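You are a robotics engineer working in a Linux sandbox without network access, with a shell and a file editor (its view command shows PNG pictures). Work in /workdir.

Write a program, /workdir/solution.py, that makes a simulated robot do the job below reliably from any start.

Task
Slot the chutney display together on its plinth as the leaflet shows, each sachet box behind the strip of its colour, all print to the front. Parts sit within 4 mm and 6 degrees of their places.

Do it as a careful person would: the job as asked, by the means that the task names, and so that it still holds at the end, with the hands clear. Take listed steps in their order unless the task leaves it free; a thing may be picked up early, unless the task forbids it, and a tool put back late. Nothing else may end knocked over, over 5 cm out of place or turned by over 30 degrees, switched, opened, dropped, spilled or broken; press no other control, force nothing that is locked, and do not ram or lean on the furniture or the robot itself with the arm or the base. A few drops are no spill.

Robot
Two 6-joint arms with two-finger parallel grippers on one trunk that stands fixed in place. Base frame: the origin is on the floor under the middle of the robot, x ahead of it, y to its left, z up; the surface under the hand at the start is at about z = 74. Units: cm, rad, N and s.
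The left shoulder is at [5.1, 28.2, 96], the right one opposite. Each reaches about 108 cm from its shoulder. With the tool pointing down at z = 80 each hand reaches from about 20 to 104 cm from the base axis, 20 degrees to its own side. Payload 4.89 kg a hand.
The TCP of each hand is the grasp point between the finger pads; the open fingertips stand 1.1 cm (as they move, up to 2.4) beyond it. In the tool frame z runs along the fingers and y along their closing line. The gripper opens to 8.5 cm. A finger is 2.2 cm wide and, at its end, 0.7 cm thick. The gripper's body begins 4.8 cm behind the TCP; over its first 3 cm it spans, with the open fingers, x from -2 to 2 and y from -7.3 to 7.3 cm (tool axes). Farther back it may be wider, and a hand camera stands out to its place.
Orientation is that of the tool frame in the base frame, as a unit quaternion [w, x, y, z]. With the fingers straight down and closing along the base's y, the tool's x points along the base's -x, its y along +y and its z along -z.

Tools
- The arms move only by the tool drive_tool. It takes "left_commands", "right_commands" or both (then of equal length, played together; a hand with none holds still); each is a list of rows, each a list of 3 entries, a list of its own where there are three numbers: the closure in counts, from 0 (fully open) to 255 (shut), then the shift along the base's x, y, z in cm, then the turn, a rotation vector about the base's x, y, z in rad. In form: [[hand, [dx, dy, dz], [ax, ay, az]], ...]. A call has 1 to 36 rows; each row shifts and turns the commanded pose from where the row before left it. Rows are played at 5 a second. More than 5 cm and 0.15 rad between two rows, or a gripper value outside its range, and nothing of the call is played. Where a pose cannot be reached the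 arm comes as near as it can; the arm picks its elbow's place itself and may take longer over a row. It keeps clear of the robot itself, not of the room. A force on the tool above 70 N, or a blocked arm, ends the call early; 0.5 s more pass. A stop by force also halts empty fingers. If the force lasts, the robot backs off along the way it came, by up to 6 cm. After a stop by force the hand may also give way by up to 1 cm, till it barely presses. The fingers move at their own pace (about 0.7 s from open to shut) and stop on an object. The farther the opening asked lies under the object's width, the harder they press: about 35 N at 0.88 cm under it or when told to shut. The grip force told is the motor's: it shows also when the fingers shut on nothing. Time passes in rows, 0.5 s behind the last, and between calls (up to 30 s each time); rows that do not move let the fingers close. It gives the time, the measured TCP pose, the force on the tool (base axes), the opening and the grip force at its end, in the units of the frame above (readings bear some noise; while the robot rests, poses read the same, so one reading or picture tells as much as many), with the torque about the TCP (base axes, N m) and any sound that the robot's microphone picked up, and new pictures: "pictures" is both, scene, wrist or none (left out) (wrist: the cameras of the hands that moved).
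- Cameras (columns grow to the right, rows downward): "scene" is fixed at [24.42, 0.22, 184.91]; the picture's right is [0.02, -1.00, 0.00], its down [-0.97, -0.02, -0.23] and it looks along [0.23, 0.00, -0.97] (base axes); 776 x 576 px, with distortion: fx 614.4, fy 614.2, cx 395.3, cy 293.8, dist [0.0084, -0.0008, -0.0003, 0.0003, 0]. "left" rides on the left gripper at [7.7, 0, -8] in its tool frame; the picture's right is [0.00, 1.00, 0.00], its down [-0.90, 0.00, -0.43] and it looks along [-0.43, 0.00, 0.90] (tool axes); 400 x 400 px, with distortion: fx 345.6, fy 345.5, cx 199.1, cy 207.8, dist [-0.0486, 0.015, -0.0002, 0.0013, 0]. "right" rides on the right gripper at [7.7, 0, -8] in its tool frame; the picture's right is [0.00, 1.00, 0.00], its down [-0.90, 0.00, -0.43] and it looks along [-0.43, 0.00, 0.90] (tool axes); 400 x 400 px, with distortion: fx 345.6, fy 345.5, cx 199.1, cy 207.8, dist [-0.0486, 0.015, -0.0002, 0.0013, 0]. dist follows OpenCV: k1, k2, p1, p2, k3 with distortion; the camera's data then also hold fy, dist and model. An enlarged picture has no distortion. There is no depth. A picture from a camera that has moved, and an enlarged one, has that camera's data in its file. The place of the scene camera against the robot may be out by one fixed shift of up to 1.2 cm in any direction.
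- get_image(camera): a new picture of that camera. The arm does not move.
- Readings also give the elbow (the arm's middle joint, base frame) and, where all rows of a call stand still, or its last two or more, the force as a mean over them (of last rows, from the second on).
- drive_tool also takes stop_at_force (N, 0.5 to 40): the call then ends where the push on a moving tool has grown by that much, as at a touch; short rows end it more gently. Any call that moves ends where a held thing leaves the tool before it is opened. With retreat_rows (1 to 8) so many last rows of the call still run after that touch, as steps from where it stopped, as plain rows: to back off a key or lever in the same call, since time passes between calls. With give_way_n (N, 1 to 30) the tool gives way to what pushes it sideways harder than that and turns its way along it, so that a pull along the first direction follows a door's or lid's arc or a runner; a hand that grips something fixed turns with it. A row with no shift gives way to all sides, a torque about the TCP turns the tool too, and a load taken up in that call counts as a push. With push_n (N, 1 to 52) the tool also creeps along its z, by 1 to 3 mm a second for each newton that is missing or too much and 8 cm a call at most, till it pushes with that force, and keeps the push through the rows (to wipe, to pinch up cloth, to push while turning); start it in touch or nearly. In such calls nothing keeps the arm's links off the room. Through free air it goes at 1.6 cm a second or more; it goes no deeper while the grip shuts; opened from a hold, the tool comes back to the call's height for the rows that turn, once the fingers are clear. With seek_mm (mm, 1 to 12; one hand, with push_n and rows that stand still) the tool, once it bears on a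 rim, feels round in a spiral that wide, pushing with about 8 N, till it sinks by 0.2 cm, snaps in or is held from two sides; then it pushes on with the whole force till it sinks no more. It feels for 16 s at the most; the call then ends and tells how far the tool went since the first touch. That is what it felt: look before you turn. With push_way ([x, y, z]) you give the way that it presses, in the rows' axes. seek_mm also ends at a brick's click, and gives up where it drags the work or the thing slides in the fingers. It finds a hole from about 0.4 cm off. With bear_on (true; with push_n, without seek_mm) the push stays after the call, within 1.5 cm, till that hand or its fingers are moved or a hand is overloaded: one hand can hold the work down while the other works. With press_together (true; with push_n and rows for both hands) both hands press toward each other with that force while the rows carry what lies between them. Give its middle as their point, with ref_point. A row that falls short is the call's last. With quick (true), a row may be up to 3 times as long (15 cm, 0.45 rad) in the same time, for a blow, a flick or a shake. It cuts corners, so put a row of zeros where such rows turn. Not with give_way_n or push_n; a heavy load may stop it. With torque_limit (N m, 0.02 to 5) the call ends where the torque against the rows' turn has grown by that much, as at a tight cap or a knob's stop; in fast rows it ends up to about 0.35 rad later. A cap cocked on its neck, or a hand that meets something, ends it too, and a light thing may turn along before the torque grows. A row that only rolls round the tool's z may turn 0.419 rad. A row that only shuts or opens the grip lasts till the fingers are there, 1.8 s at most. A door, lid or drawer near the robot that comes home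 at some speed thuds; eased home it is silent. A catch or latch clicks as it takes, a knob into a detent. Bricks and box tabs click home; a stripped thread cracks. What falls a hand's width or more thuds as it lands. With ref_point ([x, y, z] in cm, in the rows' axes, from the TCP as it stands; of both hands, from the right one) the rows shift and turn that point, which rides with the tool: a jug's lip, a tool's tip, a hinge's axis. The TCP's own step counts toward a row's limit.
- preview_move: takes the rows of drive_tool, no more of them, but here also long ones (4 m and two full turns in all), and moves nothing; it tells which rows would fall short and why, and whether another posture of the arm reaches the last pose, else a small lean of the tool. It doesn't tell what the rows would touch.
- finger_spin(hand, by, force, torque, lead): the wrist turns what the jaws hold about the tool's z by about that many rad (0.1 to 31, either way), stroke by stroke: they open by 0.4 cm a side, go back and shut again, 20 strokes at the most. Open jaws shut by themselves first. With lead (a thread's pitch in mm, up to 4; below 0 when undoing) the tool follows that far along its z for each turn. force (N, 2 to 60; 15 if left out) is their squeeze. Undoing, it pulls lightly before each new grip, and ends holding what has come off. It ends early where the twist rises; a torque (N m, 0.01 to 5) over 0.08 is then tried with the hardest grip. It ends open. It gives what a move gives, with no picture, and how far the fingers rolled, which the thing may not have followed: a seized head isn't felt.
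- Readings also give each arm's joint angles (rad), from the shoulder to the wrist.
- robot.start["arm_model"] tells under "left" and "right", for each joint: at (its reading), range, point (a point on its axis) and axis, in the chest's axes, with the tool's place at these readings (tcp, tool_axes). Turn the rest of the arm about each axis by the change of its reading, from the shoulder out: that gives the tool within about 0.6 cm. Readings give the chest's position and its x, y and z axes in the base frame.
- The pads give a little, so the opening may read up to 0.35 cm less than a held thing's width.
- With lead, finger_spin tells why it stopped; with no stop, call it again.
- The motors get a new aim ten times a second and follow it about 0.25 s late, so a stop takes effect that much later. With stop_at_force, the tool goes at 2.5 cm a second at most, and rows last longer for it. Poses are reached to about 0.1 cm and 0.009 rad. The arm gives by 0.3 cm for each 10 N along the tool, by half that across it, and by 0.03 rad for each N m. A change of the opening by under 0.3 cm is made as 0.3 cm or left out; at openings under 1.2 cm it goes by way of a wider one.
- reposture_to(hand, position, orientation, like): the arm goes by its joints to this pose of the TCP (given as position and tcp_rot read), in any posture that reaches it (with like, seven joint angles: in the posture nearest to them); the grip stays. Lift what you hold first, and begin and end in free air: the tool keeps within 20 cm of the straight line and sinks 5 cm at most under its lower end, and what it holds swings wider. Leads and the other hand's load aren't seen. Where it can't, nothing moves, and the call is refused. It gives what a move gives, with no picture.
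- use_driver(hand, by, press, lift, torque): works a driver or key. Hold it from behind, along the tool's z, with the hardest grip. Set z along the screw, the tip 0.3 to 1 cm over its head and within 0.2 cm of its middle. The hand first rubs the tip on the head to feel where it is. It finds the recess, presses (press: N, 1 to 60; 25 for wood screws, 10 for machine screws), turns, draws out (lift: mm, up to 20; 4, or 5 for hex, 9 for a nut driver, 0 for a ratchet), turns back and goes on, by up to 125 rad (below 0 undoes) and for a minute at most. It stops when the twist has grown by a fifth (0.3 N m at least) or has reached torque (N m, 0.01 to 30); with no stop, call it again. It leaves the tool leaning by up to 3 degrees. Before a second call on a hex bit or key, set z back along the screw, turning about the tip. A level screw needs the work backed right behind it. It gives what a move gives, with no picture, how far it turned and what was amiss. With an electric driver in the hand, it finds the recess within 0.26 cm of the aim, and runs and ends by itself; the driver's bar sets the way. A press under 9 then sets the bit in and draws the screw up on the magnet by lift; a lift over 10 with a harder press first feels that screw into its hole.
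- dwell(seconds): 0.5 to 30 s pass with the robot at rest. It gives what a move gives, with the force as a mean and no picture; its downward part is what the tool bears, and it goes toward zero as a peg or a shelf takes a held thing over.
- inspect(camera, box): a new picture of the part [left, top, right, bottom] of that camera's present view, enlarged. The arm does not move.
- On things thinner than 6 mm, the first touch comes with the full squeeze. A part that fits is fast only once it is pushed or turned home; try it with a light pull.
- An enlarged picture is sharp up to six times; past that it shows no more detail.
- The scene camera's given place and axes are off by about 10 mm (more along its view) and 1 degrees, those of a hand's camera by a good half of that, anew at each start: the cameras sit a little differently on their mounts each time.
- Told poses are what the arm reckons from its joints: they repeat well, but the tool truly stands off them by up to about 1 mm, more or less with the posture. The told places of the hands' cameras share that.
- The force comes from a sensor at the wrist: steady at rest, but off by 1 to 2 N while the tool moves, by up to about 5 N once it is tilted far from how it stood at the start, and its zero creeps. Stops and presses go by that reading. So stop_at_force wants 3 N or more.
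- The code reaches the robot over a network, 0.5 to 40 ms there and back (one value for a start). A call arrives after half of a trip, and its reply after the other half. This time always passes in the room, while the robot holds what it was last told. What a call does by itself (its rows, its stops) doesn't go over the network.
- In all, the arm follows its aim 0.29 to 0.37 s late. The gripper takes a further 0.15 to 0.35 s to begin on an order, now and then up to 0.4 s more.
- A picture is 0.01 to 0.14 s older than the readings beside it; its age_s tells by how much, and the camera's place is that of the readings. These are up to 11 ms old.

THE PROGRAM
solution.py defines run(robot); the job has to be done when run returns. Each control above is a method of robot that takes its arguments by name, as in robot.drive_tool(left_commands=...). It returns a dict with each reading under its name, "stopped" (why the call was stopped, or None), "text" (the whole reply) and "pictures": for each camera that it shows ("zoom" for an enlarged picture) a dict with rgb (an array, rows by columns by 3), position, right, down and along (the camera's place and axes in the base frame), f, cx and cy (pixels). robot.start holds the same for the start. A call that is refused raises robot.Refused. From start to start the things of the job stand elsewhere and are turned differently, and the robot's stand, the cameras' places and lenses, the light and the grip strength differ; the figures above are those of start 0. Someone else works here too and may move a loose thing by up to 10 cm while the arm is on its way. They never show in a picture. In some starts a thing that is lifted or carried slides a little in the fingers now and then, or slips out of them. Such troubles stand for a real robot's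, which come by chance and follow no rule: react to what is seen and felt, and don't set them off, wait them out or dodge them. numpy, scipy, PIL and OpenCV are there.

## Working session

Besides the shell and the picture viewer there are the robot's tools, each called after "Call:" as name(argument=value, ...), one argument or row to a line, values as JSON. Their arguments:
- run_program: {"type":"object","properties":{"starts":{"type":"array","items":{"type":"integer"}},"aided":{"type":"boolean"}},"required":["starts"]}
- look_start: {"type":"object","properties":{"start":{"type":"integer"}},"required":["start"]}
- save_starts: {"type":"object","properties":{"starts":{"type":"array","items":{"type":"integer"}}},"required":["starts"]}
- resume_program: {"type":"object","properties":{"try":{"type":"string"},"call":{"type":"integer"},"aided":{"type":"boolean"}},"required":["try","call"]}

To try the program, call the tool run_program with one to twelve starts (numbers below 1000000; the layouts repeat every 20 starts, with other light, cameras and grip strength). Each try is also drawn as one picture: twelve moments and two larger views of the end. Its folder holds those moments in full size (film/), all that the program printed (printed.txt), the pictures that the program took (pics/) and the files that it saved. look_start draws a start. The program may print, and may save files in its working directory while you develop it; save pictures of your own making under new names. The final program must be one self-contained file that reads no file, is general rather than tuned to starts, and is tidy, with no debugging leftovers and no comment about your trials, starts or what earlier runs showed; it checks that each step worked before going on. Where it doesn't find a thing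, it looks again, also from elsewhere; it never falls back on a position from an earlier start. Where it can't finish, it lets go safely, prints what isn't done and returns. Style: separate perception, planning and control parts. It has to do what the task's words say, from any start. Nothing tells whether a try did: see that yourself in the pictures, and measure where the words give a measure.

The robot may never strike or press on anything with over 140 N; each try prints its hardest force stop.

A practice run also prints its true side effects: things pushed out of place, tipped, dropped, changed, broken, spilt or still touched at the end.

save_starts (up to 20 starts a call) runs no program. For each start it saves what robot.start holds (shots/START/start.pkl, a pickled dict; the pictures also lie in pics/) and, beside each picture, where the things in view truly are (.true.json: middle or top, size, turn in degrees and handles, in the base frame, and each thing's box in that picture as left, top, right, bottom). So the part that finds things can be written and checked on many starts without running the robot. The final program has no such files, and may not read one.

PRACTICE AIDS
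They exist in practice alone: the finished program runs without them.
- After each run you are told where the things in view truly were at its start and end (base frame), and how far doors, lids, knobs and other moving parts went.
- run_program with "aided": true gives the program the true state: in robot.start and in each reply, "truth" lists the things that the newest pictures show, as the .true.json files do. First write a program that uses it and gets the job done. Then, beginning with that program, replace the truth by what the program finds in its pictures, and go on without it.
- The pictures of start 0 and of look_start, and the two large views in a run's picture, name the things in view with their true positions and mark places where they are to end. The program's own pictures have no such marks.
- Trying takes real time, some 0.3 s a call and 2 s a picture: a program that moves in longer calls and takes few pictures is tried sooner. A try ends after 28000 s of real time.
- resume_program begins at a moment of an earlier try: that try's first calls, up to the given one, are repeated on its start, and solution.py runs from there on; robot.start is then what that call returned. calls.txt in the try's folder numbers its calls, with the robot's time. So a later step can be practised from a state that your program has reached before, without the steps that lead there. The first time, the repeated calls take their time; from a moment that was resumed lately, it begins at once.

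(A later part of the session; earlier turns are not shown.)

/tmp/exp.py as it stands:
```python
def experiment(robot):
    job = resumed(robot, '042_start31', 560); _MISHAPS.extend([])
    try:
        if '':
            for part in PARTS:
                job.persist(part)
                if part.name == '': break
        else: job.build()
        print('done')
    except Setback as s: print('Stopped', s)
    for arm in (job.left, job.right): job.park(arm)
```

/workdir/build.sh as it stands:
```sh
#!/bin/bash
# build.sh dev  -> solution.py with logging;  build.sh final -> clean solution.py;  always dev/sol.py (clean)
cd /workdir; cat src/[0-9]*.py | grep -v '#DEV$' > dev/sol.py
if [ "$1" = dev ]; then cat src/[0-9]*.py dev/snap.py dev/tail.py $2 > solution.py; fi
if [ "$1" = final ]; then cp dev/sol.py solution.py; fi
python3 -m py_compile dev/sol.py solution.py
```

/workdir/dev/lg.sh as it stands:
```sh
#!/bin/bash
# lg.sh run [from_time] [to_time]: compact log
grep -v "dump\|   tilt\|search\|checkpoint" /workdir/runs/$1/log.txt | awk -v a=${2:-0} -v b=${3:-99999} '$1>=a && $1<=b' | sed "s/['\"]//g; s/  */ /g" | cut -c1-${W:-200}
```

```bash
cd /workdir && sed -n 322,535p src/60_job.py
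```

```text
            if follow_display(view, self.display):
                return
        raise Setback("the plinth was not found again")

    # ---- Picking up ----

    def choose(self, part):
        """The loose body to use for this part."""
        if not any(map(part.looks_like, self.loose + [stray.body for stray in self.strays])):
            self.survey(part)
        if not self.loose_like(part):
            raise Setback("it was not found")
        return min(self.loose_like(part), key=lambda body: body.centre[0])

    def reaches(self, arm, body, grasp):
        """Whether the arm can follow the grasp's way, with some reach to spare."""
        way = [body.pose @ T for T in grasp.way]
        return arm.can_reach(self.path_to(arm, body.pose @ grasp.ready) + way + [backed(way[-1], -1.5)])

    def grasp_for(self, arm, part, body):
        """The best grasp of a stored body that the arm can reach."""
        obstacles = [other for other in self.scene if other is not body]
        for grasp in plan_grasps(part.kind, body, self.place_of(part), obstacles, arm.side):
            if self.reaches(arm, body, grasp):
                return grasp
        raise OutOfReach("no grasp of it has room and is in reach")

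    def close_in(self, arm, body, grasp):
        """Brings the open fingers from just before the body to where they grip it."""
        log("grasp", show(body), "opening %.1f" % grasp.opening, "width %.1f" % grasp.width, grasp.tips, grasp.final, len(grasp.way), np.degrees(tool_angles(body.pose @ grasp.way[0])))  #DEV
        arm.set_opening(grasp.opening)
        arm.go([body.pose @ grasp.ready])
        if not arm.move([body.pose @ T for T in grasp.way], APPROACH, guard=6):
            raise Setback("the fingers touched something on their way in")

    def lift(self, arm, unloaded):
        """Lifts what has just been gripped clear of its holder. unloaded is the force from before the grip."""
        arm.check_load()
        gripped, axis = arm.aim, arm.load.origin[:3, 2]
        free = arm.move([shifted(gripped, 3 * (axis if axis[2] > 0.99 else UP))], APPROACH, guard=12)
        log("lifted", free, arm.force - unloaded, arm.width)  #DEV
        mishap(self, arm, "lifted")  #DEV
        arm.check_load()
        if not free or (unloaded - arm.force)[2] > HEAVIEST_PART:
            arm.move([gripped], CREEP, guard=12)
            self.let_go(arm)
            raise Setback("it did not come free")

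    def pick(self, arm, part, body):
        """Takes a part out of its holder."""
        wide = self.inspect(arm, part, body)
        grasp = self.grasp_for(arm, part, body)
        arm.set_opening(grasp.opening)
        self.travel(arm, [body.pose @ grasp.ready])
        wide.chain[0].loosen(OTHER_VIEW_PLAY)
        if body not in refit([wide, self.look(arm)], self.near(body), self.scene, (6, 4, 3, 2)):
            raise self.mislaid(part, body)
        grasp = self.grasp_for(arm, part, body)
        self.close_in(arm, body, grasp)
        unloaded = arm.force
        arm.grip(part, grasp, upright(*body.pose[:3, 3], yaw_of(body.pose)))
        self.loose.remove(body)
        self.lift(arm, unloaded)

    def rescue_plan(self, stray, body):
        """An arm and the best grasp in its reach for a stray part that lies like the body, or None."""
        grasps = plan_rescues(stray.part.kind, body, self.place_of(stray.part), self.site(stray.body), self.tried)
        for grasp in itertools.islice(grasps, 12):
            for arm in self.arms_for(body.centre):
                if self.reaches(arm, body, grasp):
                    return arm, grasp
        return None

    def drag(self, stray):
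        """Slides a stray part to where it can be gripped."""
        for start, end, moved in plan_drags(stray.body, self.site(stray.body)):
            arms = [arm for arm in self.arms_for(moved.centre) if arm.can_reach(self.path_to(arm, start) + [end])]
            log("   drag?", (end - start)[:3, 3], len(arms))  #DEV
            if arms and self.rescue_plan(stray, moved):
                arm = arms[0]
                arm.set_opening(0)
                self.descend(arm, raised(start, 1))
                stray.body, stray.views = moved, []
                arm.move([raised(start, -1)], CREEP, guard=3)
                log("touch", arm.pose[:3, 3] - start[:3, 3], arm.force)  #DEV
                arm.rub((end - start)[:3, 3], DRAG_FORCE)
                log("dragged", arm.pose[:3, 3] - start[:3, 3], arm.force)  #DEV
                arm.move([raised(arm.aim, 6)], APPROACH)
                return
        raise Setback("it lies where it cannot be gripped")

    def rescue(self, part, stray):
        """Takes up a stray part. Returns the arm that then holds it from above."""
        for _ in range(3):
            for arm in (self.left, self.right):
                self.park(arm)
            plan = self.rescue_plan(stray, stray.body)
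            if plan:
                break
            self.drag(stray)
            self.seek(stray)
            if not stray.views:
                raise Setback("it was not found again")
        else:
            raise Setback("it could not be slid to where it can be gripped")
        (arm, grasp), body = plan, stray.body
        self.tried.append(grasp)
        arm.set_opening(grasp.opening)
        self.descend(arm, body.pose @ grasp.ready)
        for view in stray.views:
            view.chain[0].loosen(OTHER_VIEW_PLAY)
        near = self.look(arm)
        matches = fit(stray.views + [near], [body], self.site(body).obstacles, (6, 4, 3, 2))
        dump("rescue", [near], matches); log("   support %.2f/%d" % support(matches, body, view=near), truth_error(self, body))  #DEV
        if coverage(near, body, self.scene, body.shape.coat) < 0.5:
            raise Setback("it was no longer where it had been seen")
        self.close_in(arm, body, grasp)
        unloaded = arm.force
        arm.grip(part, grasp, stray.home)
        self.strays.remove(stray)
        self.lift(arm, unloaded)
        return arm if fit_to_set(grasp, self.place_of(part)) else self.hand_over(arm)

    def meeting(self, giver, taker):
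        """The grasp by which the one hand takes the other's load, and the load's pose for that."""
        load = giver.load
        kind, tool = load.part.kind, inverse(load.in_hand)
        plans = plan_handovers(kind, load.grasp, tool, self.place_of(load.part), giver.side)
        for (grasp, T), spot in itertools.product(plans[:8], HANDOVER_SPOTS):
            goal = shifted(T, (*spot, self.floor + 1 - min(apply(T, kind.shape.corners)[:, 2].min(), -6)))
            if (giver.can_reach(up_and_over(giver.aim, goal @ tool))
                    and taker.can_reach([backed(goal @ grasp.ready, 6), goal @ grasp.grip])):
                return grasp, goal
        raise Setback("it could not be passed to the other hand")

    def hand_over(self, giver):
        """Passes the load to the other hand, which takes it by its top. Returns that arm."""
        load, taker = giver.load, self.other(giver)
        self.park(taker)
        grasp, goal = self.meeting(giver, taker)
        log("handover", grasp.tips, goal[:3, 3], np.degrees(tool_angles(goal @ grasp.grip)), np.degrees(tool_angles(goal @ inverse(load.in_hand))))  #DEV
        self.carry(giver, goal)
        taker.set_opening(grasp.opening)
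        taker.go([backed(goal @ grasp.ready, distance) for distance in (12, 6)])
        giver.check_load()
        own, other = self.look(giver), self.look(taker)
        follow_slide([other, own], load.body, self.scene)
        seen = Body(load.body.shape, load.body.colour, Joint(load.body.pose, HANDOVER_PLAY))
        matches = fit([other], [seen], self.scene, (10, 7, 5, 3, 2))
        dump("handover", [own, other], matches + [Matches(own, load.body, [], 2)]); log("   slide", pose6(load.body.chain[1].T), "seen", pose6(inverse(load.body.pose) @ seen.pose), "%.2f/%d" % support(matches, seen), truth_error(self, seen))  #DEV
        way = [seen.pose @ grasp.ready, seen.pose @ grasp.grip]
        if support(matches, seen)[0] > 0.5 and taker.move(way, APPROACH, guard=6):
            taker.grip(load.part, grasp, load.home)
            if taker.holding:
                giver.release(farther=12)
                self.park(giver)
                taker.check_load()
                return taker
            taker.release()
        taker.go([backed(taker.aim, 10)])
        self.park(taker)
        raise Setback("the other hand did not get hold of it")

    # ---- Carrying and putting back ----

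    def carry(self, arm, goal):
        """Brings the arm's load to this pose, no higher than it takes to clear everything on the way."""
        load = arm.load
        tool, shape = goal @ inverse(load.in_hand), load.body.shape
        ground = np.vstack([self.plinth.corners, load.body.corners, apply(goal, shape.corners)])
        points = np.vstack([apply(load.in_hand, shape.points), hand_points(load.grasp.width)])
        far = np.linalg.norm((tool - arm.aim)[:2, 3]) > 2 or np.linalg.norm(difference(arm.aim, tool)[3:]) > 0.15
        path = up_and_over(arm.aim, tool)[:2]
        if far:
            path = Relief(self.table, ground, self.scene).route(arm.aim, tool, points)
        log("carry", load.part.name, np.round([apply(T, points)[:, 2].min() - self.table for T in path]).astype(int))  #DEV
        mishap(self, arm, "carry", path)  #DEV
        arrived = arm.move(path, CARRY)
        arm.check_load()
        if not arrived:
            raise OutOfReach("it could not be carried there")
        arm.move([tool], APPROACH, guard=6)
        arm.check_load()

    def let_go(self, arm):
        """Opens the hand. Till its load has been seen again, it counts as a stray, which is returned."""
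        load = arm.load
        body = Body(load.part.kind.shape, load.part.colour, Joint(arm.pose @ load.in_hand))
        self.strays.append(Stray(load.part, body, load.home))
        arm.release()
        return self.strays[-1]

    def check_hold(self, arm):
        """Has the other arm look whether the load has slid in the fingers by more than its camera may be out."""
        watcher, body = self.other(arm), arm.load.body
        joint, before, expected = body.chain[1], body.chain[1].T, body.pose
        watcher.set_opening(FULLY_OPEN)
        with contextlib.suppress(OutOfReach):
            self.travel(watcher, watching_poses(watcher.side, arm.load.part, expected, -np.pi / 2, self.floor))
            views = [self.look(watcher), self.look(arm)]
            follow_slide(views, body, self.scene)
            dump("hold", views, [Matches(v, body, self.scene, 2) for v in views]); log("   hold", pose6(joint.T), truth_error(self, body))  #DEV
        if same_spot(body.shape, expected, body.pose, 0.4):
            joint.T = before

    def put_down(self, arm, spots):
        """Sets the load into its holder at the first of these poses near by that takes it."""
        load, kind = arm.load, arm.load.part.kind
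        for spot, aside in itertools.product(spots, (0, 0.15, -0.15)):
            hover, *way = (spot @ pose((0, aside, 0)) @ stage for stage in way_home(kind))
            tool = hover @ inverse(load.in_hand)
            arm.move(route(arm.aim, tool, tool[2, 3] + MOST_SLIDE), APPROACH, guard=20)
            arm.check_load()
            tool = inverse(hover) @ arm.carrying(load.in_hand, hover)
```

```bash
cd /workdir && cat src/50_control.py src/45_grasps.py
```

```text
# ======================================================================================
# Control
# ======================================================================================

TRAVEL, CARRY, APPROACH, CREEP = 4.5, 3.0, 0.5, 0.25  # cm a row
COUNTS_PER_CM = 255 / FULLY_OPEN
MOST_ROWS = 36


class Setback(Exception):
    """A step did not work out."""


class OutOfReach(Setback):
    """An arm cannot get to where a step needs it."""


@dataclass
class Load:
    """A part in the hand."""
    part: Part
    body: Body          # rides with the tool
    grasp: Grasp
    origin: np.ndarray  # where it was gripped
    home: np.ndarray    # where it stood in its holder

    @property
    def in_hand(self):
        return chain_pose(self.body.chain[1:])


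class Arm:
    """One arm with its gripper and its camera. Both arms share the dict of readings."""

    def __init__(self, robot, readings, name):
        self.robot, self.readings, self.name = robot, readings, name
        self.side = 1 if name == "left" else -1
        self.aim = self.pose
        self.closure = 0
        self.load, self.lost_hold = None, False
        self.mount = Joint(np.eye(4))
        self.tint = None
        self.first_view = View(robot.start["pictures"][name], self.mount)
        self.first_pose = self.pose

    @property
    def pose(self):
        w, x, y, z = self.readings[f"{self.name}_tcp_rot"]
        return pose(self.readings[f"{self.name}_position"], Rotation.from_quat([x, y, z, w]).as_rotvec())

    @property
    def width(self):
        return self.readings[f"{self.name}_width"]

    @property
    def force(self):
        return np.array(self.readings[f"{self.name}_contact_force"])

    @property
    def holding(self):
        """Whether the fingers press on something as wide as the load."""
        width = self.load.grasp.width
        pressing = self.readings[f"{self.name}_grip_force"] > 2 and not self.lost_hold
        return pressing and 0.4 * width < self.width < width + 0.3

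    def check_load(self):
        """Takes the load's body along to where the tool is, and makes sure that it is still held."""
        self.load.body.chain[0].T = self.pose
        if not self.holding:
            raise Setback("it slipped out of the fingers")

    def grip(self, part, grasp, home):
        """Shuts the fingers on a part, which becomes the load."""
        self.set_opening(grasp.width - part.kind.squeeze_across(grasp.width))
        body = held(part, self.pose, inverse(grasp.grip))
        self.load = Load(part, body, grasp, body.pose, home)
        if not self.holding:
            self.wait(2)
        log("gripped", self.width, self.readings[f"{self.name}_grip_force"], self.force)  #DEV

    def release(self, farther=3.0):
        """Opens the fingers a little and draws them back off the load."""
        load, self.load = self.load, None
        self.set_opening(max(load.grasp.width, self.width) + load.part.kind.slack)
        self.move([backed(self.aim, load.grasp.depth + farther)], APPROACH, guard=8)

    def carrying(self, in_hand, goal):
        """The tool pose that brings a held part's foot to the goal's with no further turn."""
        return shifted(self.aim, (goal - self.pose @ in_hand)[:3, 3])

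    def _rows(self, goals, pace, turn):
        rows, last = [], self.aim
        for goal in goals:
            for step in steps_between(last, whole_steps(last, goal), pace, turn):
                rows.append([self.closure, (step - last)[:3, 3].tolist(), turn_of(step @ inverse(last)).tolist()])
                last = step
        return rows, last

    def _still(self, count):
        return [[self.closure, [0, 0, 0], [0, 0, 0]]] * count

    def _play(self, rows, **options):
        for first in range(0, len(rows), MOST_ROWS):
            try:
                reply = self.robot.drive_tool(**{f"{self.name}_commands": rows[first:first + MOST_ROWS]}, **options)
            except self.robot.Refused as refusal:
                raise Setback(f"a move was refused ({refusal})")
            self.readings.update(reply)
            if reply["stopped"]:
                self.lost_hold |= "left the tool" in reply["stopped"]
                log(self.name, "stopped:", reply["stopped"][:70], reply[f"{self.name}_position"], reply[f"{self.name}_contact_force"], self.width)  #DEV
                return False
        return True

    def can_reach(self, goals):
        rows, _ = self._rows(goals, pace=60, turn=0.8)
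        text = rows and self.robot.preview_move(**{f"{self.name}_commands": rows})["text"]  #DEV
        if rows and "short" in text: log("   preview", self.name, goals[-1][:3, 3], np.degrees(tool_angles(goals[-1])), text[:330].replace("\n", " "))  #DEV
        return not rows or "short" not in text  #DEV
        return not rows or "short" not in self.robot.preview_move(**{f"{self.name}_commands": rows})["text"]

    def move(self, goals, pace=TRAVEL, guard=None):
        """Goes through the poses, stopping at a touch of `guard` N. Returns whether it got to the last."""
        rows, last = self._rows(goals, pace, turn=0.12)
        if not rows:
            return True
        finished = self._play(rows + self._still(2), **({"stop_at_force": guard} if guard else {}))
        miss = difference(last, self.pose)
        shift, turn = np.linalg.norm(miss[:3]), np.linalg.norm(miss[3:])
        # The tilt is carried on from the command, so that the drive's rounding of it does not add up.
        sent, reached = tool_angles(last), tool_angles(self.pose)
        if finished and (shift >= 0.6 or turn >= 0.03): log("SHORT", self.name, miss, self.readings["text"][:420].replace("\n", " "))  #DEV
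        tilt = sent[1:] if np.linalg.norm((sent - reached)[1:]) < DRIVE_STEP[3] else reached[1:]
        self.aim = tool_pose(self.pose[:3, 3], reached[0], tilt)
        return finished and shift < 0.6 and turn < 0.03

    def feel_in(self, force):
        """Presses down and feels round in a small spiral for the opening."""
        self._play(self._still(2), push_n=force, push_way=[0, 0, -1], seek_mm=3)
        log("feel", self.readings["text"][:self.readings["text"].find("time")][:300].replace("\n", " "), self.pose[:3, 3] - self.aim[:3, 3])  #DEV
        self.aim = shifted(self.aim, (self.pose - self.aim)[:3, 3])

    def rub(self, shift, force):
        """Moves the tool sideways while it presses along its fingers."""
        rows, _ = self._rows([shifted(self.aim, shift)], APPROACH, turn=0.12)
        self._play(rows + self._still(2), push_n=force)
        self.aim = shifted(self.aim, (self.pose - self.aim)[:3, 3])

    def go(self, goals, pace=TRAVEL):
        """A move through free air, which has to arrive."""
        if not self.move(goals, pace):
            raise Setback(f"the {self.name} arm did not get where it was sent")

    def set_opening(self, opening):
        closure = int(np.clip(round((FULLY_OPEN - opening) * COUNTS_PER_CM), 0, 255))
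        if closure != self.closure:
            self.closure, self.lost_hold = closure, False
            self._play(self._still(2))

    def wait(self, seconds):
        self.readings.update(self.robot.dwell(seconds=seconds))

    def outline(self):
        """The gripper as a body that may hide things."""
        return Body(gripper_shape(round(max(self.width, 0), 1)), None, Joint(self.pose))

    def picture(self, points=None):
        """A new picture, enlarged on the points if these fill only a part of it."""
        if points is not None:
            pixels = self.first_view.project(apply(self.first_pose @ inverse(self.pose), points))
            size = self.first_view.size
            half = max(np.ptp(pixels, axis=0).max() / 2 + 18, 70)
            if half < 0.43 * size.min():
                middle = np.clip((pixels.min(0) + pixels.max(0)) / 2, half, size - half)
                box = [int(value) for value in np.r_[middle - half, middle + half]]
                return truth_note(self.robot.inspect(camera=self.name, box=box))["pictures"]["zoom"]  #DEV
                return self.robot.inspect(camera=self.name, box=box)["pictures"]["zoom"]
        return truth_note(self.robot.get_image(camera=self.name))["pictures"][self.name]  #DEV
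        return self.robot.get_image(camera=self.name)["pictures"][self.name]


# ---- Grasps ----

SHIFTS = (0, 2.2, -2.2)  # of a grip along the part
SHALLOW_BITE, DEEP_BITE = 1.4, 3.0
REGRASP_COST = 2.0
MOST_OVERSTEP = 18.0
PITCHES = ((0, 0.25, 0), (0, -0.25, 0))  # turns of the hand about the line in which its fingers close
LEANS = ((0.1, 0, 0), (-0.1, 0, 0))      # and about the part's length

# Where a part that lies on its face can be gripped across: points between the pads, closing direction, width.
CROSSWISE = {
    RIBS: ([(-8.6, 0, 2.95)], UP, 5.9),
    STRIPS: ([(x, 0, 3.0) for x in (-9.2, -4.5, 4.5, 9.2)], UP, 6.0),
    BOXES: ([(x, 0, 2.8) for x in (-5, -2.2, 2.2, 5)], UP, 5.6),
    FLAGS: ([(0, 0, z) for z in (7, 9, 11)], np.array([1.0, 0, 0]), 0.8),
}


@dataclass(frozen=True, eq=False)
class Grasp:
    """A way to take a part. Its poses are the tool's, in the part's frame."""
    way: list         # by which the open fingers come to the part as it lies
    grip: np.ndarray  # once the part is held
    width: float      # of the part between the pads
    opening: float    # of the fingers on their way
    depth: float      # how far the part stands up between them
    cost: float       # how much worse it is than the plainest grasp
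    final: bool       # whether the part can be set into its place so

    @property
    def ready(self):
        return backed(self.way[0], self.depth + 2.5)

    @property
    def tips(self):
        return apply(self.grip, finger_reach(self.width) * UP)


def pinch(tips, along, across, width):
    """The tool pose with its fingertips at a point, pointing along one direction and closing across the other."""
    return pose_from_axes(tips - finger_reach(width) * along, np.cross(across, along), across, along)


def grasps_from_above(kind, shifts=(0,), lift=0.0):
    """The usual grasps, with the camera over either end. For tight rows there are narrower ones too."""
    ways = [(kind.width + 2.2, 0, 0)]  # opening, step aside, lean about the part's length
    if kind is BOXES:
        ways = [(3.9, 0, 0)] + [(3.3, aside, 0) for aside in (0, -0.1, 0.1)]
    elif kind is TREADS:
        ways = [(5.9, 0, 0)] + [(5.4, 0, lean) for lean in (0, 0.1, -0.1)]
    x, y, z = np.add(kind.grip, lift * UP)
    depth = (STEP_HEIGHTS[-1] + BOARD if kind is RIBS else kind.shape.upper[2]) - z
    for rank, (opening, aside, lean) in enumerate(ways):
        for shift, end in itertools.product((0,) if kind is FLAGS else shifts, (1, -1)):
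            tips = pose((shift + (x * end if x < 0 else x), y, z), (lean, 0, 0))
            grip = tips @ pinch(np.zeros(3), -UP, (0, -end, 0), kind.width)
            yield Grasp([shifted(grip, (0, aside, 0))], grip, kind.width, opening, depth,
                        0.1 * (rank + abs(shift)), True)


def slanted(kind, grasps, turns):
    """Variants of grasps from above with the hand tipped, for where the arm has no room for the plain ones."""
    part = Body(kind.shape, None)
    for grasp, turn in itertools.product(grasps, turns):
        T = pose(grasp.tips, turn) @ pose(-grasp.tips)
        if min(gaps(T @ grasp.way[0], grasp.opening, [part])) > 0.05:
            yield replace(grasp, way=[T @ grasp.way[0]], grip=T @ grasp.grip, cost=grasp.cost + 0.4)


def grasps_by_faces(shape):
    """Grasps of a flat part by its two faces, from all round its outline."""
    size = shape.upper - shape.lower
    normal, width = np.eye(3)[size.argmin()], size.min()
    for angle, offset in itertools.product(np.arange(8) * np.pi / 4, (0, 2.2, -2.2, 4.5, -4.5, 7, -7, 9, -9)):
        along = Rotation.from_rotvec(angle * normal).apply((1, 0, 0))
        beside = np.cross(normal, along)
        line = shape.centre + offset * beside + np.arange(-16, 16, 0.1)[:, None] * along
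        line = line[shape.distance(line) < 0.05]
        for bite, side in itertools.product((DEEP_BITE, SHALLOW_BITE) if len(line) else (), (1, -1)):
            tips = line[0] + bite * along
            pad = np.array([tips - a * along + b * beside for a in (0.1, 0.6, 1.1) for b in (-0.9, -0.3, 0.3, 0.9)])
            if np.mean(shape.distance(pad) < 0.05) > 0.7:
                grip = pinch(tips, along, side * normal, width)
                cost = 0.06 * np.linalg.norm(tips - shape.centre) + 0.2 * (DEEP_BITE - bite)
                for extra in (2.0, 1.1):
                    yield Grasp([grip], grip, width, width + extra, bite, cost + 0.3 * (2.0 - extra), False)


def grasps_by_edges(kind):
    """Grasps across a part's breadth, from over either face."""
    points, across, width = CROSSWISE[kind]
    length = np.cross((0, 1, 0), across)
    leans = (0, 0.15, -0.15, 0.3, -0.3) if kind in (RIBS, STRIPS) else (0,)
    for point, face, side, beyond, lean in itertools.product(points, (1, -1), (1, -1), (1.05, 0.25, 0.1), leans):
        along = np.array([0.0, face, 0.0])
        grip = pose(point, lean * length) @ pinch(beyond * along, along, side * across, width)
        cost = 0.06 * np.linalg.norm(point - kind.shape.centre) + 2 * abs(lean) + 0.1 / (0.1 + beyond)
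        yield Grasp([grip], grip, width, width + 1.4, beyond + kind.shape.thickness / 2, cost, False)


def scoops(shape, grasp):
    """Variants of a shallow grasp by the faces for a board that lies too flat for it.

    The fingers come in steeper than the board lies. The lower one raises the near edge till both are in line.
    """
    along, across = grasp.grip[:3, 2], grasp.grip[:3, 1]
    for top, slant in itertools.product((1, -1), np.radians((20, 35, 45, 55))):
        near = grasp.tips - grasp.depth * along - top * across * BOARD / 2
        far = near + along * ((shape.points - near) @ along).max()
        arc = [pose(far, angle * top * np.cross(across, along)) @ pose(-far) for angle in np.linspace(0, slant, 6)]
        opening = (BOARD + grasp.depth * np.sin(slant)) / np.cos(slant) + 1
        last = arc[-1] @ grasp.grip @ pose((0, top * (opening - BOARD) / 2, 0))
        way = [shifted(last, apply(T, near) - apply(arc[-1], near)) for T in arc]
        yield Grasp([way[0] @ pose((0, -0.3 * top, 0))] + way, grasp.grip, BOARD, opening, grasp.depth,
                    grasp.cost + 0.5 + 1.5 * slant, along[2] < -0.99 and abs(near[0]) < 2.5)


@functools.lru_cache(maxsize=None)
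def all_grasps(kind):
    """The grasps of a part that lies any way up. What a tread lies on is not known, so the tips stay above that."""
    shape = kind.shape
    grasps = list(grasps_from_above(kind, SHIFTS, -kind.grip[2] if kind is TREADS else 0.0))
    grasps += list(slanted(kind, grasps, PITCHES))
    by_faces = [] if kind is FLAGS else list(grasps_by_faces(shape))
    for grasp in by_faces:
        plain = grasp.depth == SHALLOW_BITE and grasp.opening > 2 and np.abs(grasp.grip[:3, 2]).max() > 0.99
        if plain and kind in (STRIPS, HEADERS):
            grasps += scoops(shape, grasp)
    return grasps + by_faces + (list(grasps_by_edges(kind)) if kind in CROSSWISE else [])


def gaps(tool, opening, obstacles):
    """Yields how far the hand is from each obstacle."""
    for body, shape in itertools.product(obstacles, hand_shapes(opening)):
        yield gap(shape, tool, body.shape, body.pose)


def plan_grasps(kind, body, place, obstacles, side):
    """Yields ways for the arm on this side to take a stored body and set it at the place, best first.

    Of those with room enough, the plainest comes first, with the camera away from the other arm.
    """
    plain = list(grasps_from_above(kind))
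    for grasps in (plain, slanted(kind, plain, LEANS + PITCHES if kind is TREADS else PITCHES)):
        rated = []
        for grasp in grasps:
            tool, set_down = body.pose @ grasp.way[0], place @ grasp.grip
            room = min(gaps(tool, grasp.opening, obstacles), default=np.inf)
            if room > 0.05 and workable(tool) and workable(set_down):
                rated.append(((-min(room, 0.3), round(grasp.cost, 2), side * set_down[1, 0] < -0.5), grasp))
        yield from (grasp for _, grasp in sorted(rated, key=lambda entry: entry[0]))


def crowds(board, strip):
    """Whether a taller board leaves the hand no room to take the strip."""
    grasp = next(grasps_from_above(STRIPS))
    return min(gaps(strip.pose @ grasp.grip, grasp.opening, [board])) < 0.3


class Site:
    """The room in which a hand works: over the table and among known bodies.

    Other things may stand beyond its sides (the least and the greatest y), and a wall beyond its back.
    """

    def __init__(self, table, sides, back, obstacles):
        self.table, self.sides, self.back, self.obstacles = table, sides, back, obstacles

    def outside(self, points):
        """How far the points reach out at the sides."""
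        return np.maximum(self.sides[0] - points[:, 1], points[:, 1] - self.sides[1]).max(initial=0)

    def overstep(self, tool, opening):
        """How far the low part of the hand reaches out at the sides; infinite where the arm passes the back."""
        if reach_ahead(tool, opening) > self.back:
            return np.inf
        points = apply(tool, hand_points(opening))
        return self.outside(points[points[:, 2] < self.table + 22])

    def clear(self, tools, opening, margin, further=()):
        """Whether the hand keeps the margin at all these poses, from some further bodies too."""
        points = hand_points(opening)
        return all(apply(tool, points)[:, 2].min() > self.table + margin
                   and all(room > margin for room in gaps(tool, opening, [*further, *self.obstacles]))
                   for tool in tools)

    def allows(self, grasp, body, margin):
        """Whether the hand can come down to the body for this grasp, and shut."""
        way, ready = [body.pose @ T for T in grasp.way], body.pose @ grasp.ready
        coming = [way[0], backed(way[0], 1.5), ready] + [raised(ready, height) for height in (4, 9, 15)]
        return (self.clear(coming, grasp.opening, margin, [body]) and self.clear(way[2::2], grasp.opening, margin)
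                and self.clear([backed(way[-1], 0.2)], grasp.width, 0.1))


def plan_rescues(kind, body, place, site, failed):
    """Yields grasps that have room by a body that lies any way up, best first. Failed ones count against their like."""
    rated = []
    for grasp in all_grasps(kind):
        tool = body.pose @ grasp.way[0]
        overstep = site.overstep(tool, grasp.opening)
        if workable(tool) and overstep < MOST_OVERSTEP:
            cost = (grasp.cost + np.linalg.norm(tool_angles(tool)[1:]) + 0.25 * overstep
                    + REGRASP_COST * (not fit_to_set(grasp, place))
                    + sum(np.linalg.norm(grasp.tips - other.tips) < 3 for other in failed))
            rated += [(cost, 0.35, grasp), (cost + 0.7, 0.08, grasp)]
    for _, margin, grasp in sorted(rated, key=lambda entry: entry[0]):
        handovers = (plan_handovers(kind, grasp, grasp.grip, place, side) for side in (1, -1))
        if site.allows(grasp, body, margin) and (fit_to_set(grasp, place) or any(handovers)):
            yield grasp


def fit_to_set(grasp, place):
    return grasp.final and workable(place @ grasp.grip)


def plan_handovers(kind, grasp, tool, place, side):
    """Ways to pass on a part that the hand on this side holds with the tool at this pose in the part's frame.

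    Each is the other hand's grasp, and the part's pose about the middle between the hands. These slant in
    from their own sides. The best comes first.
    """
    rated = []
    hand = [Body(shape, None, Joint(tool)) for shape in hand_shapes(grasp.width + 1.5)]
    for taking in grasps_from_above(kind, SHIFTS):
        grip = taking.grip
        if taking.opening > kind.width + 1 and fit_to_set(taking, place) and 0.85 > tool[:3, 2] @ grip[:3, 2] > -0.37:
            room = min(min(gaps(backed(grip, distance), taking.opening, hand)) for distance in (0, 4))
            up = -unit(tool[:3, 2] + grip[:3, 2])
            left = side * unit(grip[:3, 2] - tool[:3, 2])
            middle = pose_from_axes((tool + grip)[:3, 3] / 2, np.cross(left, up), left, up)
            for turn in (0, 0.45, -0.45):
                T = upright(0, 0, 0, turn) @ inverse(middle)
                if room > 0.8 and workable(T @ tool) and workable(T @ grip):
                    rated.append((taking.cost + abs(turn) - 0.3 * min(room, 2.5), taking, T))
    return [entry[1:] for entry in sorted(rated, key=lambda entry: entry[0])]


def plan_drags(body, site):
    """Yields ways to slide a body along under the shut fingertips, the shortest first.

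    Each is the tool's poses at the start and at the end, and the body as it then lies.
    """
    shape, T = body.shape, body.pose
    length = unit(T[:3, np.abs(T[2, :3]).argmin()] * (1, 1, 0))
    ways = [Rotation.from_rotvec(np.radians(angle) * UP).apply(length) for angle in (0, 180, 90, -90, 45, -45, 135, -135)]
    points = apply(T, shape.points)
    under = np.array([[*body.centre[:2], points[:, 2].min() - 0.6]])
    plumb = body.centre + np.arange(12, -1, -0.05)[:, None] * UP
    tips = plumb[shape.distance(apply(inverse(T), plumb)).argmin()]

    def buried(spots):
        return sum((other.shape.distance(apply(inverse(other.pose), spots)) == 0).sum() for other in site.obstacles)

    for distance, way in itertools.product((3, 4.5, 6.5, 9, 12), ways):
        rubs = [buried(points + step * way + 0.25 * UP) for step in np.arange(0, distance + 0.1, 0.5)]
        if (max(rubs) > rubs[0] + 2 or buried(under + (distance + 1.5) * way) < buried(under)
                or site.outside(points + distance * way) > site.outside(points) + 1):
            continue
        for heading in np.radians((0, 90, -90, 45, -45)):
            start = backed(tool_pose(tips, heading), finger_reach(0))
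            middle, end = (shifted(start, share * distance * way) for share in (0.5, 1))
            if site.overstep(end, 0) < 1 and site.clear([raised(start, 8), start, middle, end], 0, 0.1):
                yield start, end, Body(shape, body.colour, Joint(shifted(T, distance * way)))
                break
```

```bash
cd /workdir && ls runs/049_start15 | head -30; ls runs/049_start15/film; ls runs/049_start15/pics | tail -30; W=220 dev/lg.sh 049_start15 1120 1400 | grep -v preview | grep -v guess | grep -E "stopped|grasp"
```

```text
c0067.pkl
c0095.pkl
c0114.pkl
c0116.pkl
c0158.pkl
c0187.pkl
c0216.pkl
c0246.pkl
c0276.pkl
c0305.pkl
c0352.pkl
c0372.pkl
c0375.pkl
c0417.pkl
c0446.pkl
c0476.pkl
c0496.pkl
c0499.pkl
c0541.pkl
c0560.pkl
c0562.pkl
c0617.pkl
c0619.pkl
c0645.pkl
c0647.pkl
c0672.pkl
c0674.pkl
c0699.pkl
c0701.pkl
c0726.pkl
00_0s.png
01_40s.png
02_92s.png
03_142s.png
04_222s.png
05_308s.png
06_480s.png
07_659s.png
08_824s.png
09_974s.png
10_1201s.png
11_1354s.png
772_left.json
772_left.png
775_left.json
775_left.png
783_left.json
783_left.png
791_left.json
791_left.png
794_left.json
794_left.png
797_left.json
797_left.png
800_left.json
800_left.png
803_left.json
803_left.png
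811_left.json
811_left.png
819_left.json
819_left.png
822_left.json
822_left.png
825_left.json
825_left.png
828_left.json
828_left.png
831_left.json
831_left.png
839_left.json
839_left.png
 1157 grasp red [51.61 21.63 76.15] yaw -100.0 tilt 90.0 opening 2.6 width 0.5 [ 9.1 0. 11. ] False 7 [-10.04 54.14 -9.59]
 1159 left stopped: stopped in row 4 (left hand): the force on the tool changed by as much [44.86, 9.07, 79.26] [0.7, 1.5, 0.1] 2.59
 1216 grasp red [51.64 21.63 76.15] yaw -100.0 tilt 90.0 opening 2.6 width 0.5 [ 9.1 0. 11. ] False 7 [-10.03 54.14 -9.6 ]
 1218 left stopped: stopped in row 4 (left hand): the force on the tool changed by as much [44.82, 9.14, 79.27] [0.2, 1.9, 1.5] 2.59
 1275 grasp red [51.6 21.63 76.15] yaw -100.0 tilt 90.0 opening 2.6 width 0.5 [ 9.1 0. 11. ] False 7 [-10.03 54.11 -9.6 ]
 1278 left stopped: stopped in row 4 (left hand): the force on the tool changed by as much [44.77, 9.3, 79.16] [1.0, 1.2, 1.0] 2.59
 1334 grasp red [51.61 21.63 76.15] yaw -100.0 tilt 90.0 opening 2.6 width 0.5 [ 9.1 0. 11. ] False 7 [-10.03 54.12 -9.59]
 1338 left stopped: stopped in row 9 (left hand): the force on the tool changed by as much [45.13, 11.26, 77.69] [-0.6, 1.4, 0.1] 2.59
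```

View /workdir/runs/049_start15/film/09_974s.png

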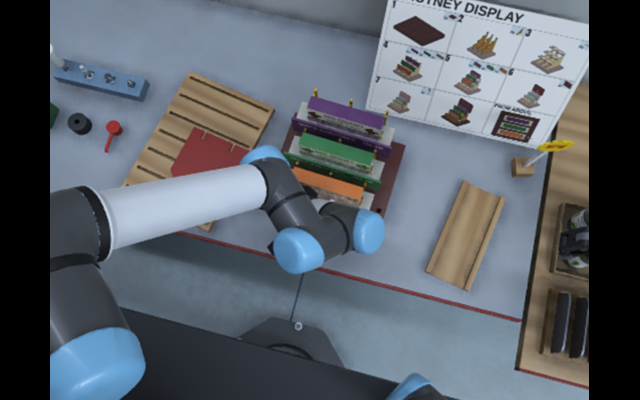

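```bash
cd /workdir && ls runs/049_start15/pics | awk -F_ '$1>=590 && $1<=650' | grep png | tr '\n' ' '; grep -nE "^ ?(60[0-9]|61[0-9]|62[0-2])\b" runs/049_start15/calls.txt | cut -c1-200; W=220 dev/lg.sh 049_start15 820 900 | grep -v preview | grep -v guess
```

```text
592_zoom.png 593_right.png 599_zoom.png 604_left.png 620_left.png 623_left.png 626_left.png 629_left.png 632_left.png 649_left.png 600:600 944.1 s drive_tool
601:601 944.1 s get_image
602:602 944.2 s preview_move
603:603 947.0 s drive_tool
604:604 947.0 s get_image
605:605 947.1 s preview_move
606:606 949.9 s drive_tool
607:607 950.0 s get_image
608:608 959.3 s drive_tool
609:609 960.5 s drive_tool
610:610 961.1 s preview_move
611:611 963.0 s drive_tool
612:612 965.9 s drive_tool
613:613 973.8 s drive_tool
614:614 976.2 s drive_tool
615:615 976.2 s get_image
616:616 977.6 s drive_tool
617:617 980.0 s drive_tool
618:618 983.5 s drive_tool
619:619 992.6 s drive_tool
620:620 994.5 s drive_tool
621:621 994.5 s preview_move
622:622 999.6 s drive_tool
 820 lifted True [-0.3 -0.1 -2.2] 2.63
 820 carry purple box [ 8 23 23 23 23 23 23 23 23 23 23 23]
 830 support [0.94/99, 0.97/56, 0.94/106, 1.00/6] slip [ 0.15 0.04 -0.08 | 0.32 -0.09 0.08] plinth [-0.08 0.06 -0.04 | 0.01 -0.00 0.10] view [-0.05 -0.04 -0.09 | -
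 830 display 0.88 cover 1.00 ERR rel [-0.14 -0.06 0.01] yaw -0.4 tilt 0 plinth [ 0.01 -0.03 0. ] print (0.1962085308056872, np.True_)
 830 line up purple box [ 0.12 -0.05 0.05 | 0.21 0.28 -0.41] ribs [-0.08 -0.03 -0.01]
 837 lowered purple box 0.07 [-0.7, 1.3, 1.8] [-0.15, -0.06, 0.01]
 837 support [0.99/71, 0.98/56, 0.80/95, 0.14/3] slip [ 0.11 0.03 0.05 | -0.31 -0.42 -0.03] plinth [-0.05 0.05 -0.09 | 0.00 -0.00 0.16] view [-0.01 -0.01 -0.24 | 
 837 display 0.88 cover 1.00 ERR rel [-0.15 -0.1 -0.02] yaw -1.0 tilt 0 plinth [ 0.06 0.02 -0.09] print (0.20080726538849647, np.True_)
 837 seated? [-0.16 -0.01 0.03 | -0.82 0.52 0.03]
 842 support [0.95/96, 1.00/72, 0.82/98, 0.67/16] slip [-0.10 -0.05 0.02 | -0.99 0.15 -0.05] plinth [ 0.04 -0.03 0.02 | 0.02 0.00 -0.08] view [-0.06 -0.01 -0.21 | 
 842 display 0.88 cover 1.00 ERR rel [-0.02 -0.12 -0.03] yaw -1.1 tilt 0 plinth [ 0.02 -0.02 -0.07] print (0.15714285714285714, np.True_)
 842 PLACED purple box True [-0.10 -0.03 0.02 | -0.99 0.15 -0.05]
 850 support [0.99/126/1.00]
 850 inspect red [60.15 27.36 80.98] yaw -100.6 tilt 0.0 True 1 1
 850 print (0.2, np.True_)
 856 support [0.99/126/1.00, 0.96/68/1.00]
 856 grasp red [60.16 27.29 81.03] yaw -100.5 tilt 0.1 opening 2.7 width 0.5 [0. 0. 9.7] True 1 [-100.53 -0.01 -0.07]
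 862 gripped 0.47 29.8 [0.4 1.3 0. ]
 865 lifted True [ 0.3 -0.4 -1. ] 0.47
 865 carry header [ 8 8 8 21 25 25 25 25 25 25 25 25 25 25 25 25]
 870 MISHAP (header, carry, 10, 0) [ 61.68 19.74 109.24]
 870 SETBACK header it slipped out of the fingers
 870 at [(left, array([ 61.68, 19.74, 109.24]), 1.4), (right, array([ 48.8 , -22.07, 114.81]), 8.53)]
 894 stand [0.2 0.3 0.43 0.33 0.2 0.16 0.13]
 894 silhouettes [237.15 228.71 223.04 215.36 214.55 213.94]
 894 silhouettes [688.54 686.86 686.1 685.96 685.34 682.31]
 894 LOCATED header red [54.49 21.08 76.15] yaw -99.0 tilt 89.9 ERR rel [-0.1 -0.04 0.02] yaw -0.5 tilt 90 plinth [ 0.02 -0.02 -0.07]
```

```bash
cd /workdir && ls runs/049_start15/d06*.jpg runs/049_start15/*.pkl | tr '\n' ' '; sed -n 1,159p src/20_kit.py | grep -n -A28 "def gripper_shape"; cat src/40_planning.py | sed -n 1,90p
```

```text
runs/049_start15/c0067.pkl runs/049_start15/c0095.pkl runs/049_start15/c0114.pkl runs/049_start15/c0116.pkl runs/049_start15/c0158.pkl runs/049_start15/c0187.pkl runs/049_start15/c0216.pkl runs/049_start15/c0246.pkl runs/049_start15/c0276.pkl runs/049_start15/c0305.pkl runs/049_start15/c0352.pkl runs/049_start15/c0372.pkl runs/049_start15/c0375.pkl runs/049_start15/c0417.pkl runs/049_start15/c0446.pkl runs/049_start15/c0476.pkl runs/049_start15/c0496.pkl runs/049_start15/c0499.pkl runs/049_start15/c0541.pkl runs/049_start15/c0560.pkl runs/049_start15/c0562.pkl runs/049_start15/c0617.pkl runs/049_start15/c0619.pkl runs/049_start15/c0645.pkl runs/049_start15/c0647.pkl runs/049_start15/c0672.pkl runs/049_start15/c0674.pkl runs/049_start15/c0699.pkl runs/049_start15/c0701.pkl runs/049_start15/c0726.pkl runs/049_start15/c0728.pkl runs/049_start15/c0753.pkl runs/049_start15/c0755.pkl runs/049_start15/c0780.pkl runs/049_start15/d060.jpg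 runs/049_start15/d061.jpg runs/049_start15/d062.jpg runs/049_start15/d063.jpg runs/049_start15/d064.jpg runs/049_start15/d065.jpg runs/049_start15/d066.jpg runs/049_start15/d067.jpg runs/049_start15/d068.jpg runs/049_start15/d069.jpg runs/049_start15/m005.pkl runs/049_start15/m006.pkl runs/049_start15/m007.pkl runs/049_start15/m010.pkl runs/049_start15/m012.pkl runs/049_start15/m013.pkl runs/049_start15/m014.pkl runs/049_start15/m017.pkl runs/049_start15/m018.pkl runs/049_start15/m019.pkl runs/049_start15/m022.pkl runs/049_start15/m023.pkl runs/049_start15/m024.pkl runs/049_start15/m027.pkl runs/049_start15/m028.pkl runs/049_start15/m029.pkl runs/049_start15/m032.pkl runs/049_start15/m033.pkl runs/049_start15/m034.pkl runs/049_start15/m037.pkl runs/049_start15/m038.pkl runs/049_start15/m039.pkl runs/049_start15/m044.pkl runs/049_start15/m045.pkl runs/049_start15/m046.pkl runs/049_start15/m049.pkl runs/049_start15/m051.pkl runs/049_start15/m052.pkl runs/049_start15/m053.pkl runs/049_start15/m056.pkl runs/049_start15/m057.pkl runs/049_start15/m058.pkl runs/049_start15/m061.pkl runs/049_start15/m062.pkl runs/049_start15/m063.pkl runs/049_start15/m066.pkl runs/049_start15/m068.pkl runs/049_start15/m069.pkl runs/049_start15/m070.pkl runs/049_start15/m073.pkl runs/049_start15/m074.pkl runs/049_start15/m076.pkl runs/049_start15/m078.pkl runs/049_start15/m080.pkl runs/049_start15/m082.pkl runs/049_start15/m084.pkl runs/049_start15/m086.pkl 

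# ======================================================================================
# Planning
# ======================================================================================

FULLY_OPEN = 8.53
POINTING_DOWN = pose(turn=(0, np.pi, 0))
CAMERA_PLACE = np.array([7.7, 0.0, -8.0])
CAMERA_SLANT = np.radians(25.5)  # between the camera's line of sight and the fingers
CAMERA = Shape([block((6.3, 10.5), (-2.0, 2.0), (-12.0, -6.8))], spacing=1.0)
WRIST_RADIUS = 6.5
HOVER = 1.5  # a part is lined up this far over where it first touches the display
MOST_SLIDE = 3.5  # of a part in the fingers
MOST_HEADING, MOST_TILT = np.radians(160), np.radians(56)
DRIVE_STEP = np.array([0.1, 0.1, 0.1, np.radians(0.5)])  # of x, y, z and heading


def finger_reach(opening):
    """How far the fingertips stand beyond the TCP."""
    return np.interp(opening, (3.5, 4.6, 5.8, FULLY_OPEN), (2.4, 2.25, 2.0, 1.2))


@functools.lru_cache(maxsize=None)
def gripper_shape(opening):
    """The gripper in the tool frame."""
    pad, tip = opening / 2, finger_reach(opening)
    knuckle, level = min(6.4 + 0.3 * pad, 7.2), -6.0 - 0.6 * pad
    finger = np.array([(pad, tip), (pad + 0.65, tip), (pad + 0.7, tip - 0.55), (pad + 1.3, tip - 0.7),
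                       (pad + 1.3, tip - 3.6), (pad, tip - 3.6)])
    link = np.array([(pad, tip - 3.6), (pad + 1.3, tip - 3.6), (pad + 3.0, tip - 4.3), (knuckle, level),
                     (knuckle, level - 0.8), (3.5, -9.5), (0.4, -8.0)])
    prisms = [Prism(outline * (side, 1), 0, -half, half)
              for outline, half in ((finger, 1.1), (link, 1.95)) for side in (1, -1)]
    return Shape(prisms + [block((-2, 2), (-3, 3), (-7.5, -4.8)), block((-3.8, 3.8), (-4.3, 4.3), (-26, -7.5))])


def hand_shapes(opening):
    return gripper_shape(round(opening, 1)), CAMERA


def hand_points(opening):
    return np.vstack([shape.points for shape in hand_shapes(opening)])


def backed(T, distance):
    """The tool pose drawn back along the fingers."""
    return T @ pose((0, 0, -distance))


def reach_ahead(tool, opening):
    """The greatest x that the hand or the wrist behind it comes to."""
    return max(apply(tool, hand_points(opening))[:, 0].max(), backed(tool, 30)[0, 3] + WRIST_RADIUS)


def tool_pose(position, heading=0.0, tilt=(0.0, 0.0)):
    """The tool pointing down with its camera looking along the heading, then tilted about a level axis."""
    return pose(position, (*tilt, 0)) @ upright(0, 0, 0, heading) @ POINTING_DOWN


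def tool_angles(T):
    """The heading and the tilt of a tool pose, as one array."""
    axis = np.cross(-UP, T[:3, 2])
    tilt = axis / max(np.linalg.norm(axis), 1e-9) * np.arccos(np.clip(-T[2, 2], -1, 1))
    return np.r_[yaw_of(pose(turn=-tilt) @ T @ POINTING_DOWN), tilt[:2]]


def workable(T):
    """Whether the wrist is well within its range at this tool pose."""
    heading, *tilt = tool_angles(T)
    return abs(heading) < MOST_HEADING and np.linalg.norm(tilt) < MOST_TILT


def viewpoint(target, heading, slant, distance, floor):
    """The tool pose whose camera looks at the target, slanted from the vertical along the heading.

    It stands farther off than the distance where the fingers would else be lower than the floor.
    """
    across = np.array([np.sin(heading), -np.cos(heading)])
    T = tool_pose((0, 0, 0), heading, across * (slant - CAMERA_SLANT))
    sight = np.array([np.sin(slant) * np.cos(heading), np.sin(slant) * np.sin(heading), -np.cos(slant)])
    from_camera = -T[:3, :3] @ CAMERA_PLACE
    distance = max(distance, (floor + 2 - target[2] - from_camera[2]) / np.cos(slant))
    return shifted(T, target - distance * sight + from_camera)


def inspection_poses(body, floor):
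    """Tool poses that show a part's top and one of its long faces, best first."""
    heading = wrap(2 * yaw_of(body.pose) + np.pi) / 2
    choices = ((0, 22), (0, 16), (0, -20), (40, 25), (-40, 25), (90, 10), (-90, 10))
```

```bash
cd /workdir && ls runs/049_start15 | grep -v pkl | tr '\n' ' '; cat dev/tf.py
```

```text
calls.txt d001.jpg d002.jpg d003.jpg d004.jpg d005.jpg d006.jpg d007.jpg d008.jpg d009.jpg d010.jpg d011.jpg d012.jpg d013.jpg d014.jpg d015.jpg d016.jpg d017.jpg d018.jpg d019.jpg d020.jpg d021.jpg d022.jpg d023.jpg d024.jpg d025.jpg d026.jpg d027.jpg d028.jpg d029.jpg d030.jpg d031.jpg d032.jpg d033.jpg d034.jpg d035.jpg d036.jpg d037.jpg d038.jpg d039.jpg d040.jpg d041.jpg d042.jpg d043.jpg d044.jpg d045.jpg d046.jpg d047.jpg d048.jpg d049.jpg d050.jpg d051.jpg d052.jpg d053.jpg d054.jpg d055.jpg d056.jpg d057.jpg d058.jpg d059.jpg d060.jpg d061.jpg d062.jpg d063.jpg d064.jpg d065.jpg d066.jpg d067.jpg d068.jpg d069.jpg d070.jpg d071.jpg d072.jpg d073.jpg d074.jpg d075.jpg d076.jpg d077.jpg d078.jpg d079.jpg d080.jpg d081.jpg d082.jpg d083.jpg d084.jpg d085.jpg d086.jpg d087.jpg film film.png log.txt pics printed.txt solution.py import sys; sys.path.insert(0,'/workdir/dev')
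src=''.join(open(f).read() for f in sorted(__import__('glob').glob('/workdir/src/[0-9]*.py')))
exec(src); exec(open('/workdir/dev/snap.py').read())
import glob, time
np.set_printoptions(precision=2,suppress=True,linewidth=170)
V='-v' in sys.argv
def log(*a):
    if V: print(*a)
def dump(*a): pass
def pose6(T):
    d = difference(np.eye(4), T); return '[%5.2f %5.2f %5.2f | %5.2f %5.2f %5.2f]' % (*d[:3], *np.degrees(d[3:]))
def overlay(view,bodies,scene):
    im=np.clip(view.image*min(2.0,120/view.image.mean()),0,255).astype(np.uint8)[:,:,::-1].copy()
    for b in bodies:
        m=Matches(view,b,scene+[b],2)
        if m.count:
            for p,o in zip(view.project(apply(b.pose,m.local)),m.found&(abs(m.misfit())<1.2)):
                cv2.circle(im,tuple(np.round(p*4).astype(int).tolist()),4,(255,255,0) if o else (255,0,255),-1,cv2.LINE_AA,2)
    return im
KEY={'left rib': 'rib', 'lowest tread': 'tread', 'orange box': 'mango', 'green box': 'mint','header':'header','flag':'star flag','orange strip':'orange front','purple strip':'purple front','green strip':'green front'}
```

```bash
cd /workdir && cat > dev/tq.py <<'EOF'
exec(open('/workdir/dev/tf.py').read())
import pickle
print(open('/workdir/dev/snap.py').read()[:1800])
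EOF
python3 dev/tq.py; cat dev/tlow.py | head -30; cat dev/rs.sh
```

```text
# ---- dev only: snapshots ----
import pickle, io, os
def _named():
    g = globals(); d = {k: v for k, v in g.items() if isinstance(v, (Shape, Kind)) or (isinstance(v, type) and k in ('Job', 'Arm', 'Load', 'Body', 'Joint', 'Grasp', 'Stray'))}
    d.update({'part:' + p.name: p for p in PARTS}); return d
_view_init = View.__init__
def _view_init2(self, picture, mount, screens=(), tint=None):
    _view_init(self, picture, mount, screens, tint); self._picture = picture
View.__init__ = _view_init2
def freeze(obj, path):
    names = {id(v): k for k, v in _named().items()}
    class P(pickle.Pickler):
        def persistent_id(self, o):
            if id(o) in names: return ('name', names[id(o)])
            if isinstance(o, Shape): return ('grip', round(2 * o.prisms[0].lower[1], 1))
            if hasattr(o, 'drive_tool') and not isinstance(o, type): return ('robot',)
            if isinstance(o, View):
                p = {k: v for k, v in o._picture.items() if k != 'rgb'}
                return ('view', p, cv2.imencode('.png', np.ascontiguousarray(o._picture['rgb']))[1].tobytes(), o.chain, o.screens, o.tint)
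            if isinstance(o, dict) and 'pictures' in o: return ('readings', {k: v for k, v in o.items() if k not in ('pictures', 'truth')})
    with open(path, 'wb') as f: P(f, 4).dump(obj)
def thaw(path, robot=None):
    names = _named(); shared = {}
    class U(pickle.Unpickler):
        def persistent_load(self, p):
            if p[0] == 'name': return names[p[1]]
            if p[0] == 'grip': return gripper_shape(p[1])
            if p[0] == 'robot': return robot
            if p[0] == 'readings': shared.update(p[1]); shared['pictures'] = {}; return shared
            v = View(dict(p[1], rgb=cv2.imdecode(np.frombuffer(p[2], np.uint8), 1)), p[3][1], p[4], p[5]); 
exec(open('/workdir/dev/tf.py').read())
import sys,re,time
for run in sys.argv[1:]:
    print('==',run)
    for l in open(f'/workdir/runs/{run}/log.txt'):
        m=re.search(r'checkpoint (\d+) (.*)',l)
        if not m or m.group(2)=='setback': continue
        job=thaw('/workdir/runs/%s/c%04d.pkl'%(run,int(m.group(1))))
        part=[p for p in PARTS if p.name==m.group(2)][0]
        if not job.loose_like(part): continue
        body=min(job.loose_like(part),key=lambda b:b.centre[0]); job.loose.remove(body)
        place=job.place_of(part); arm=job.arms_for(body.centre)[0]
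        g=next(plan_grasps(part.kind,body,place,job.scene,arm.side),None)
        if g is None: print(part.name,'-'); continue
        start=raised(body.pose@g.grip,3); goal=place@way_in(part.kind)[0]; tool=goal@g.grip; shape=body.shape
        ground=np.vstack([job.plinth.corners,body.corners,apply(goal,shape.corners)])
        pts=np.vstack([apply(inverse(g.grip),shape.points),hand_points(g.width)])
        t=time.time(); path=Relief(job.table,ground,job.scene).route(start,tool,pts); t=time.time()-t
        print('%-14s'%part.name,*[int(round(apply(T,pts)[:,2].min()-job.table)) for T in path],'| %.0f'%(goal[2,3]-job.table))
#!/bin/bash
# rs.sh RUN N "mishaps" [last part name]
cat > /tmp/exp.py <<X
def experiment(robot):
    job = resumed(robot, '$1', $2); _MISHAPS.extend([$3])
    try:
        if '$4':
            for part in PARTS:
                job.persist(part)
                if part.name == '$4': break
        else: job.build()
        print('done')
    except Setback as s: print('Stopped', s)
    for arm in (job.left, job.right): job.park(arm)
X
/workdir/build.sh dev /tmp/exp.py
```

```bash
cd /workdir && python3 -c "
import cv2,numpy as np
a=[cv2.imread('runs/049_start15/d0%d.jpg'%i) for i in (73,74,75)]
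print([x.shape for x in a])
h=420
a=[cv2.resize(x,(int(x.shape[1]*h/x.shape[0]),h)) for x in a[1:]]
cv2.imwrite('/tmp/v.png',np.hstack(a))
"
```

```text
[(640, 1920, 3), (640, 1920, 3), (640, 640, 3)]
```

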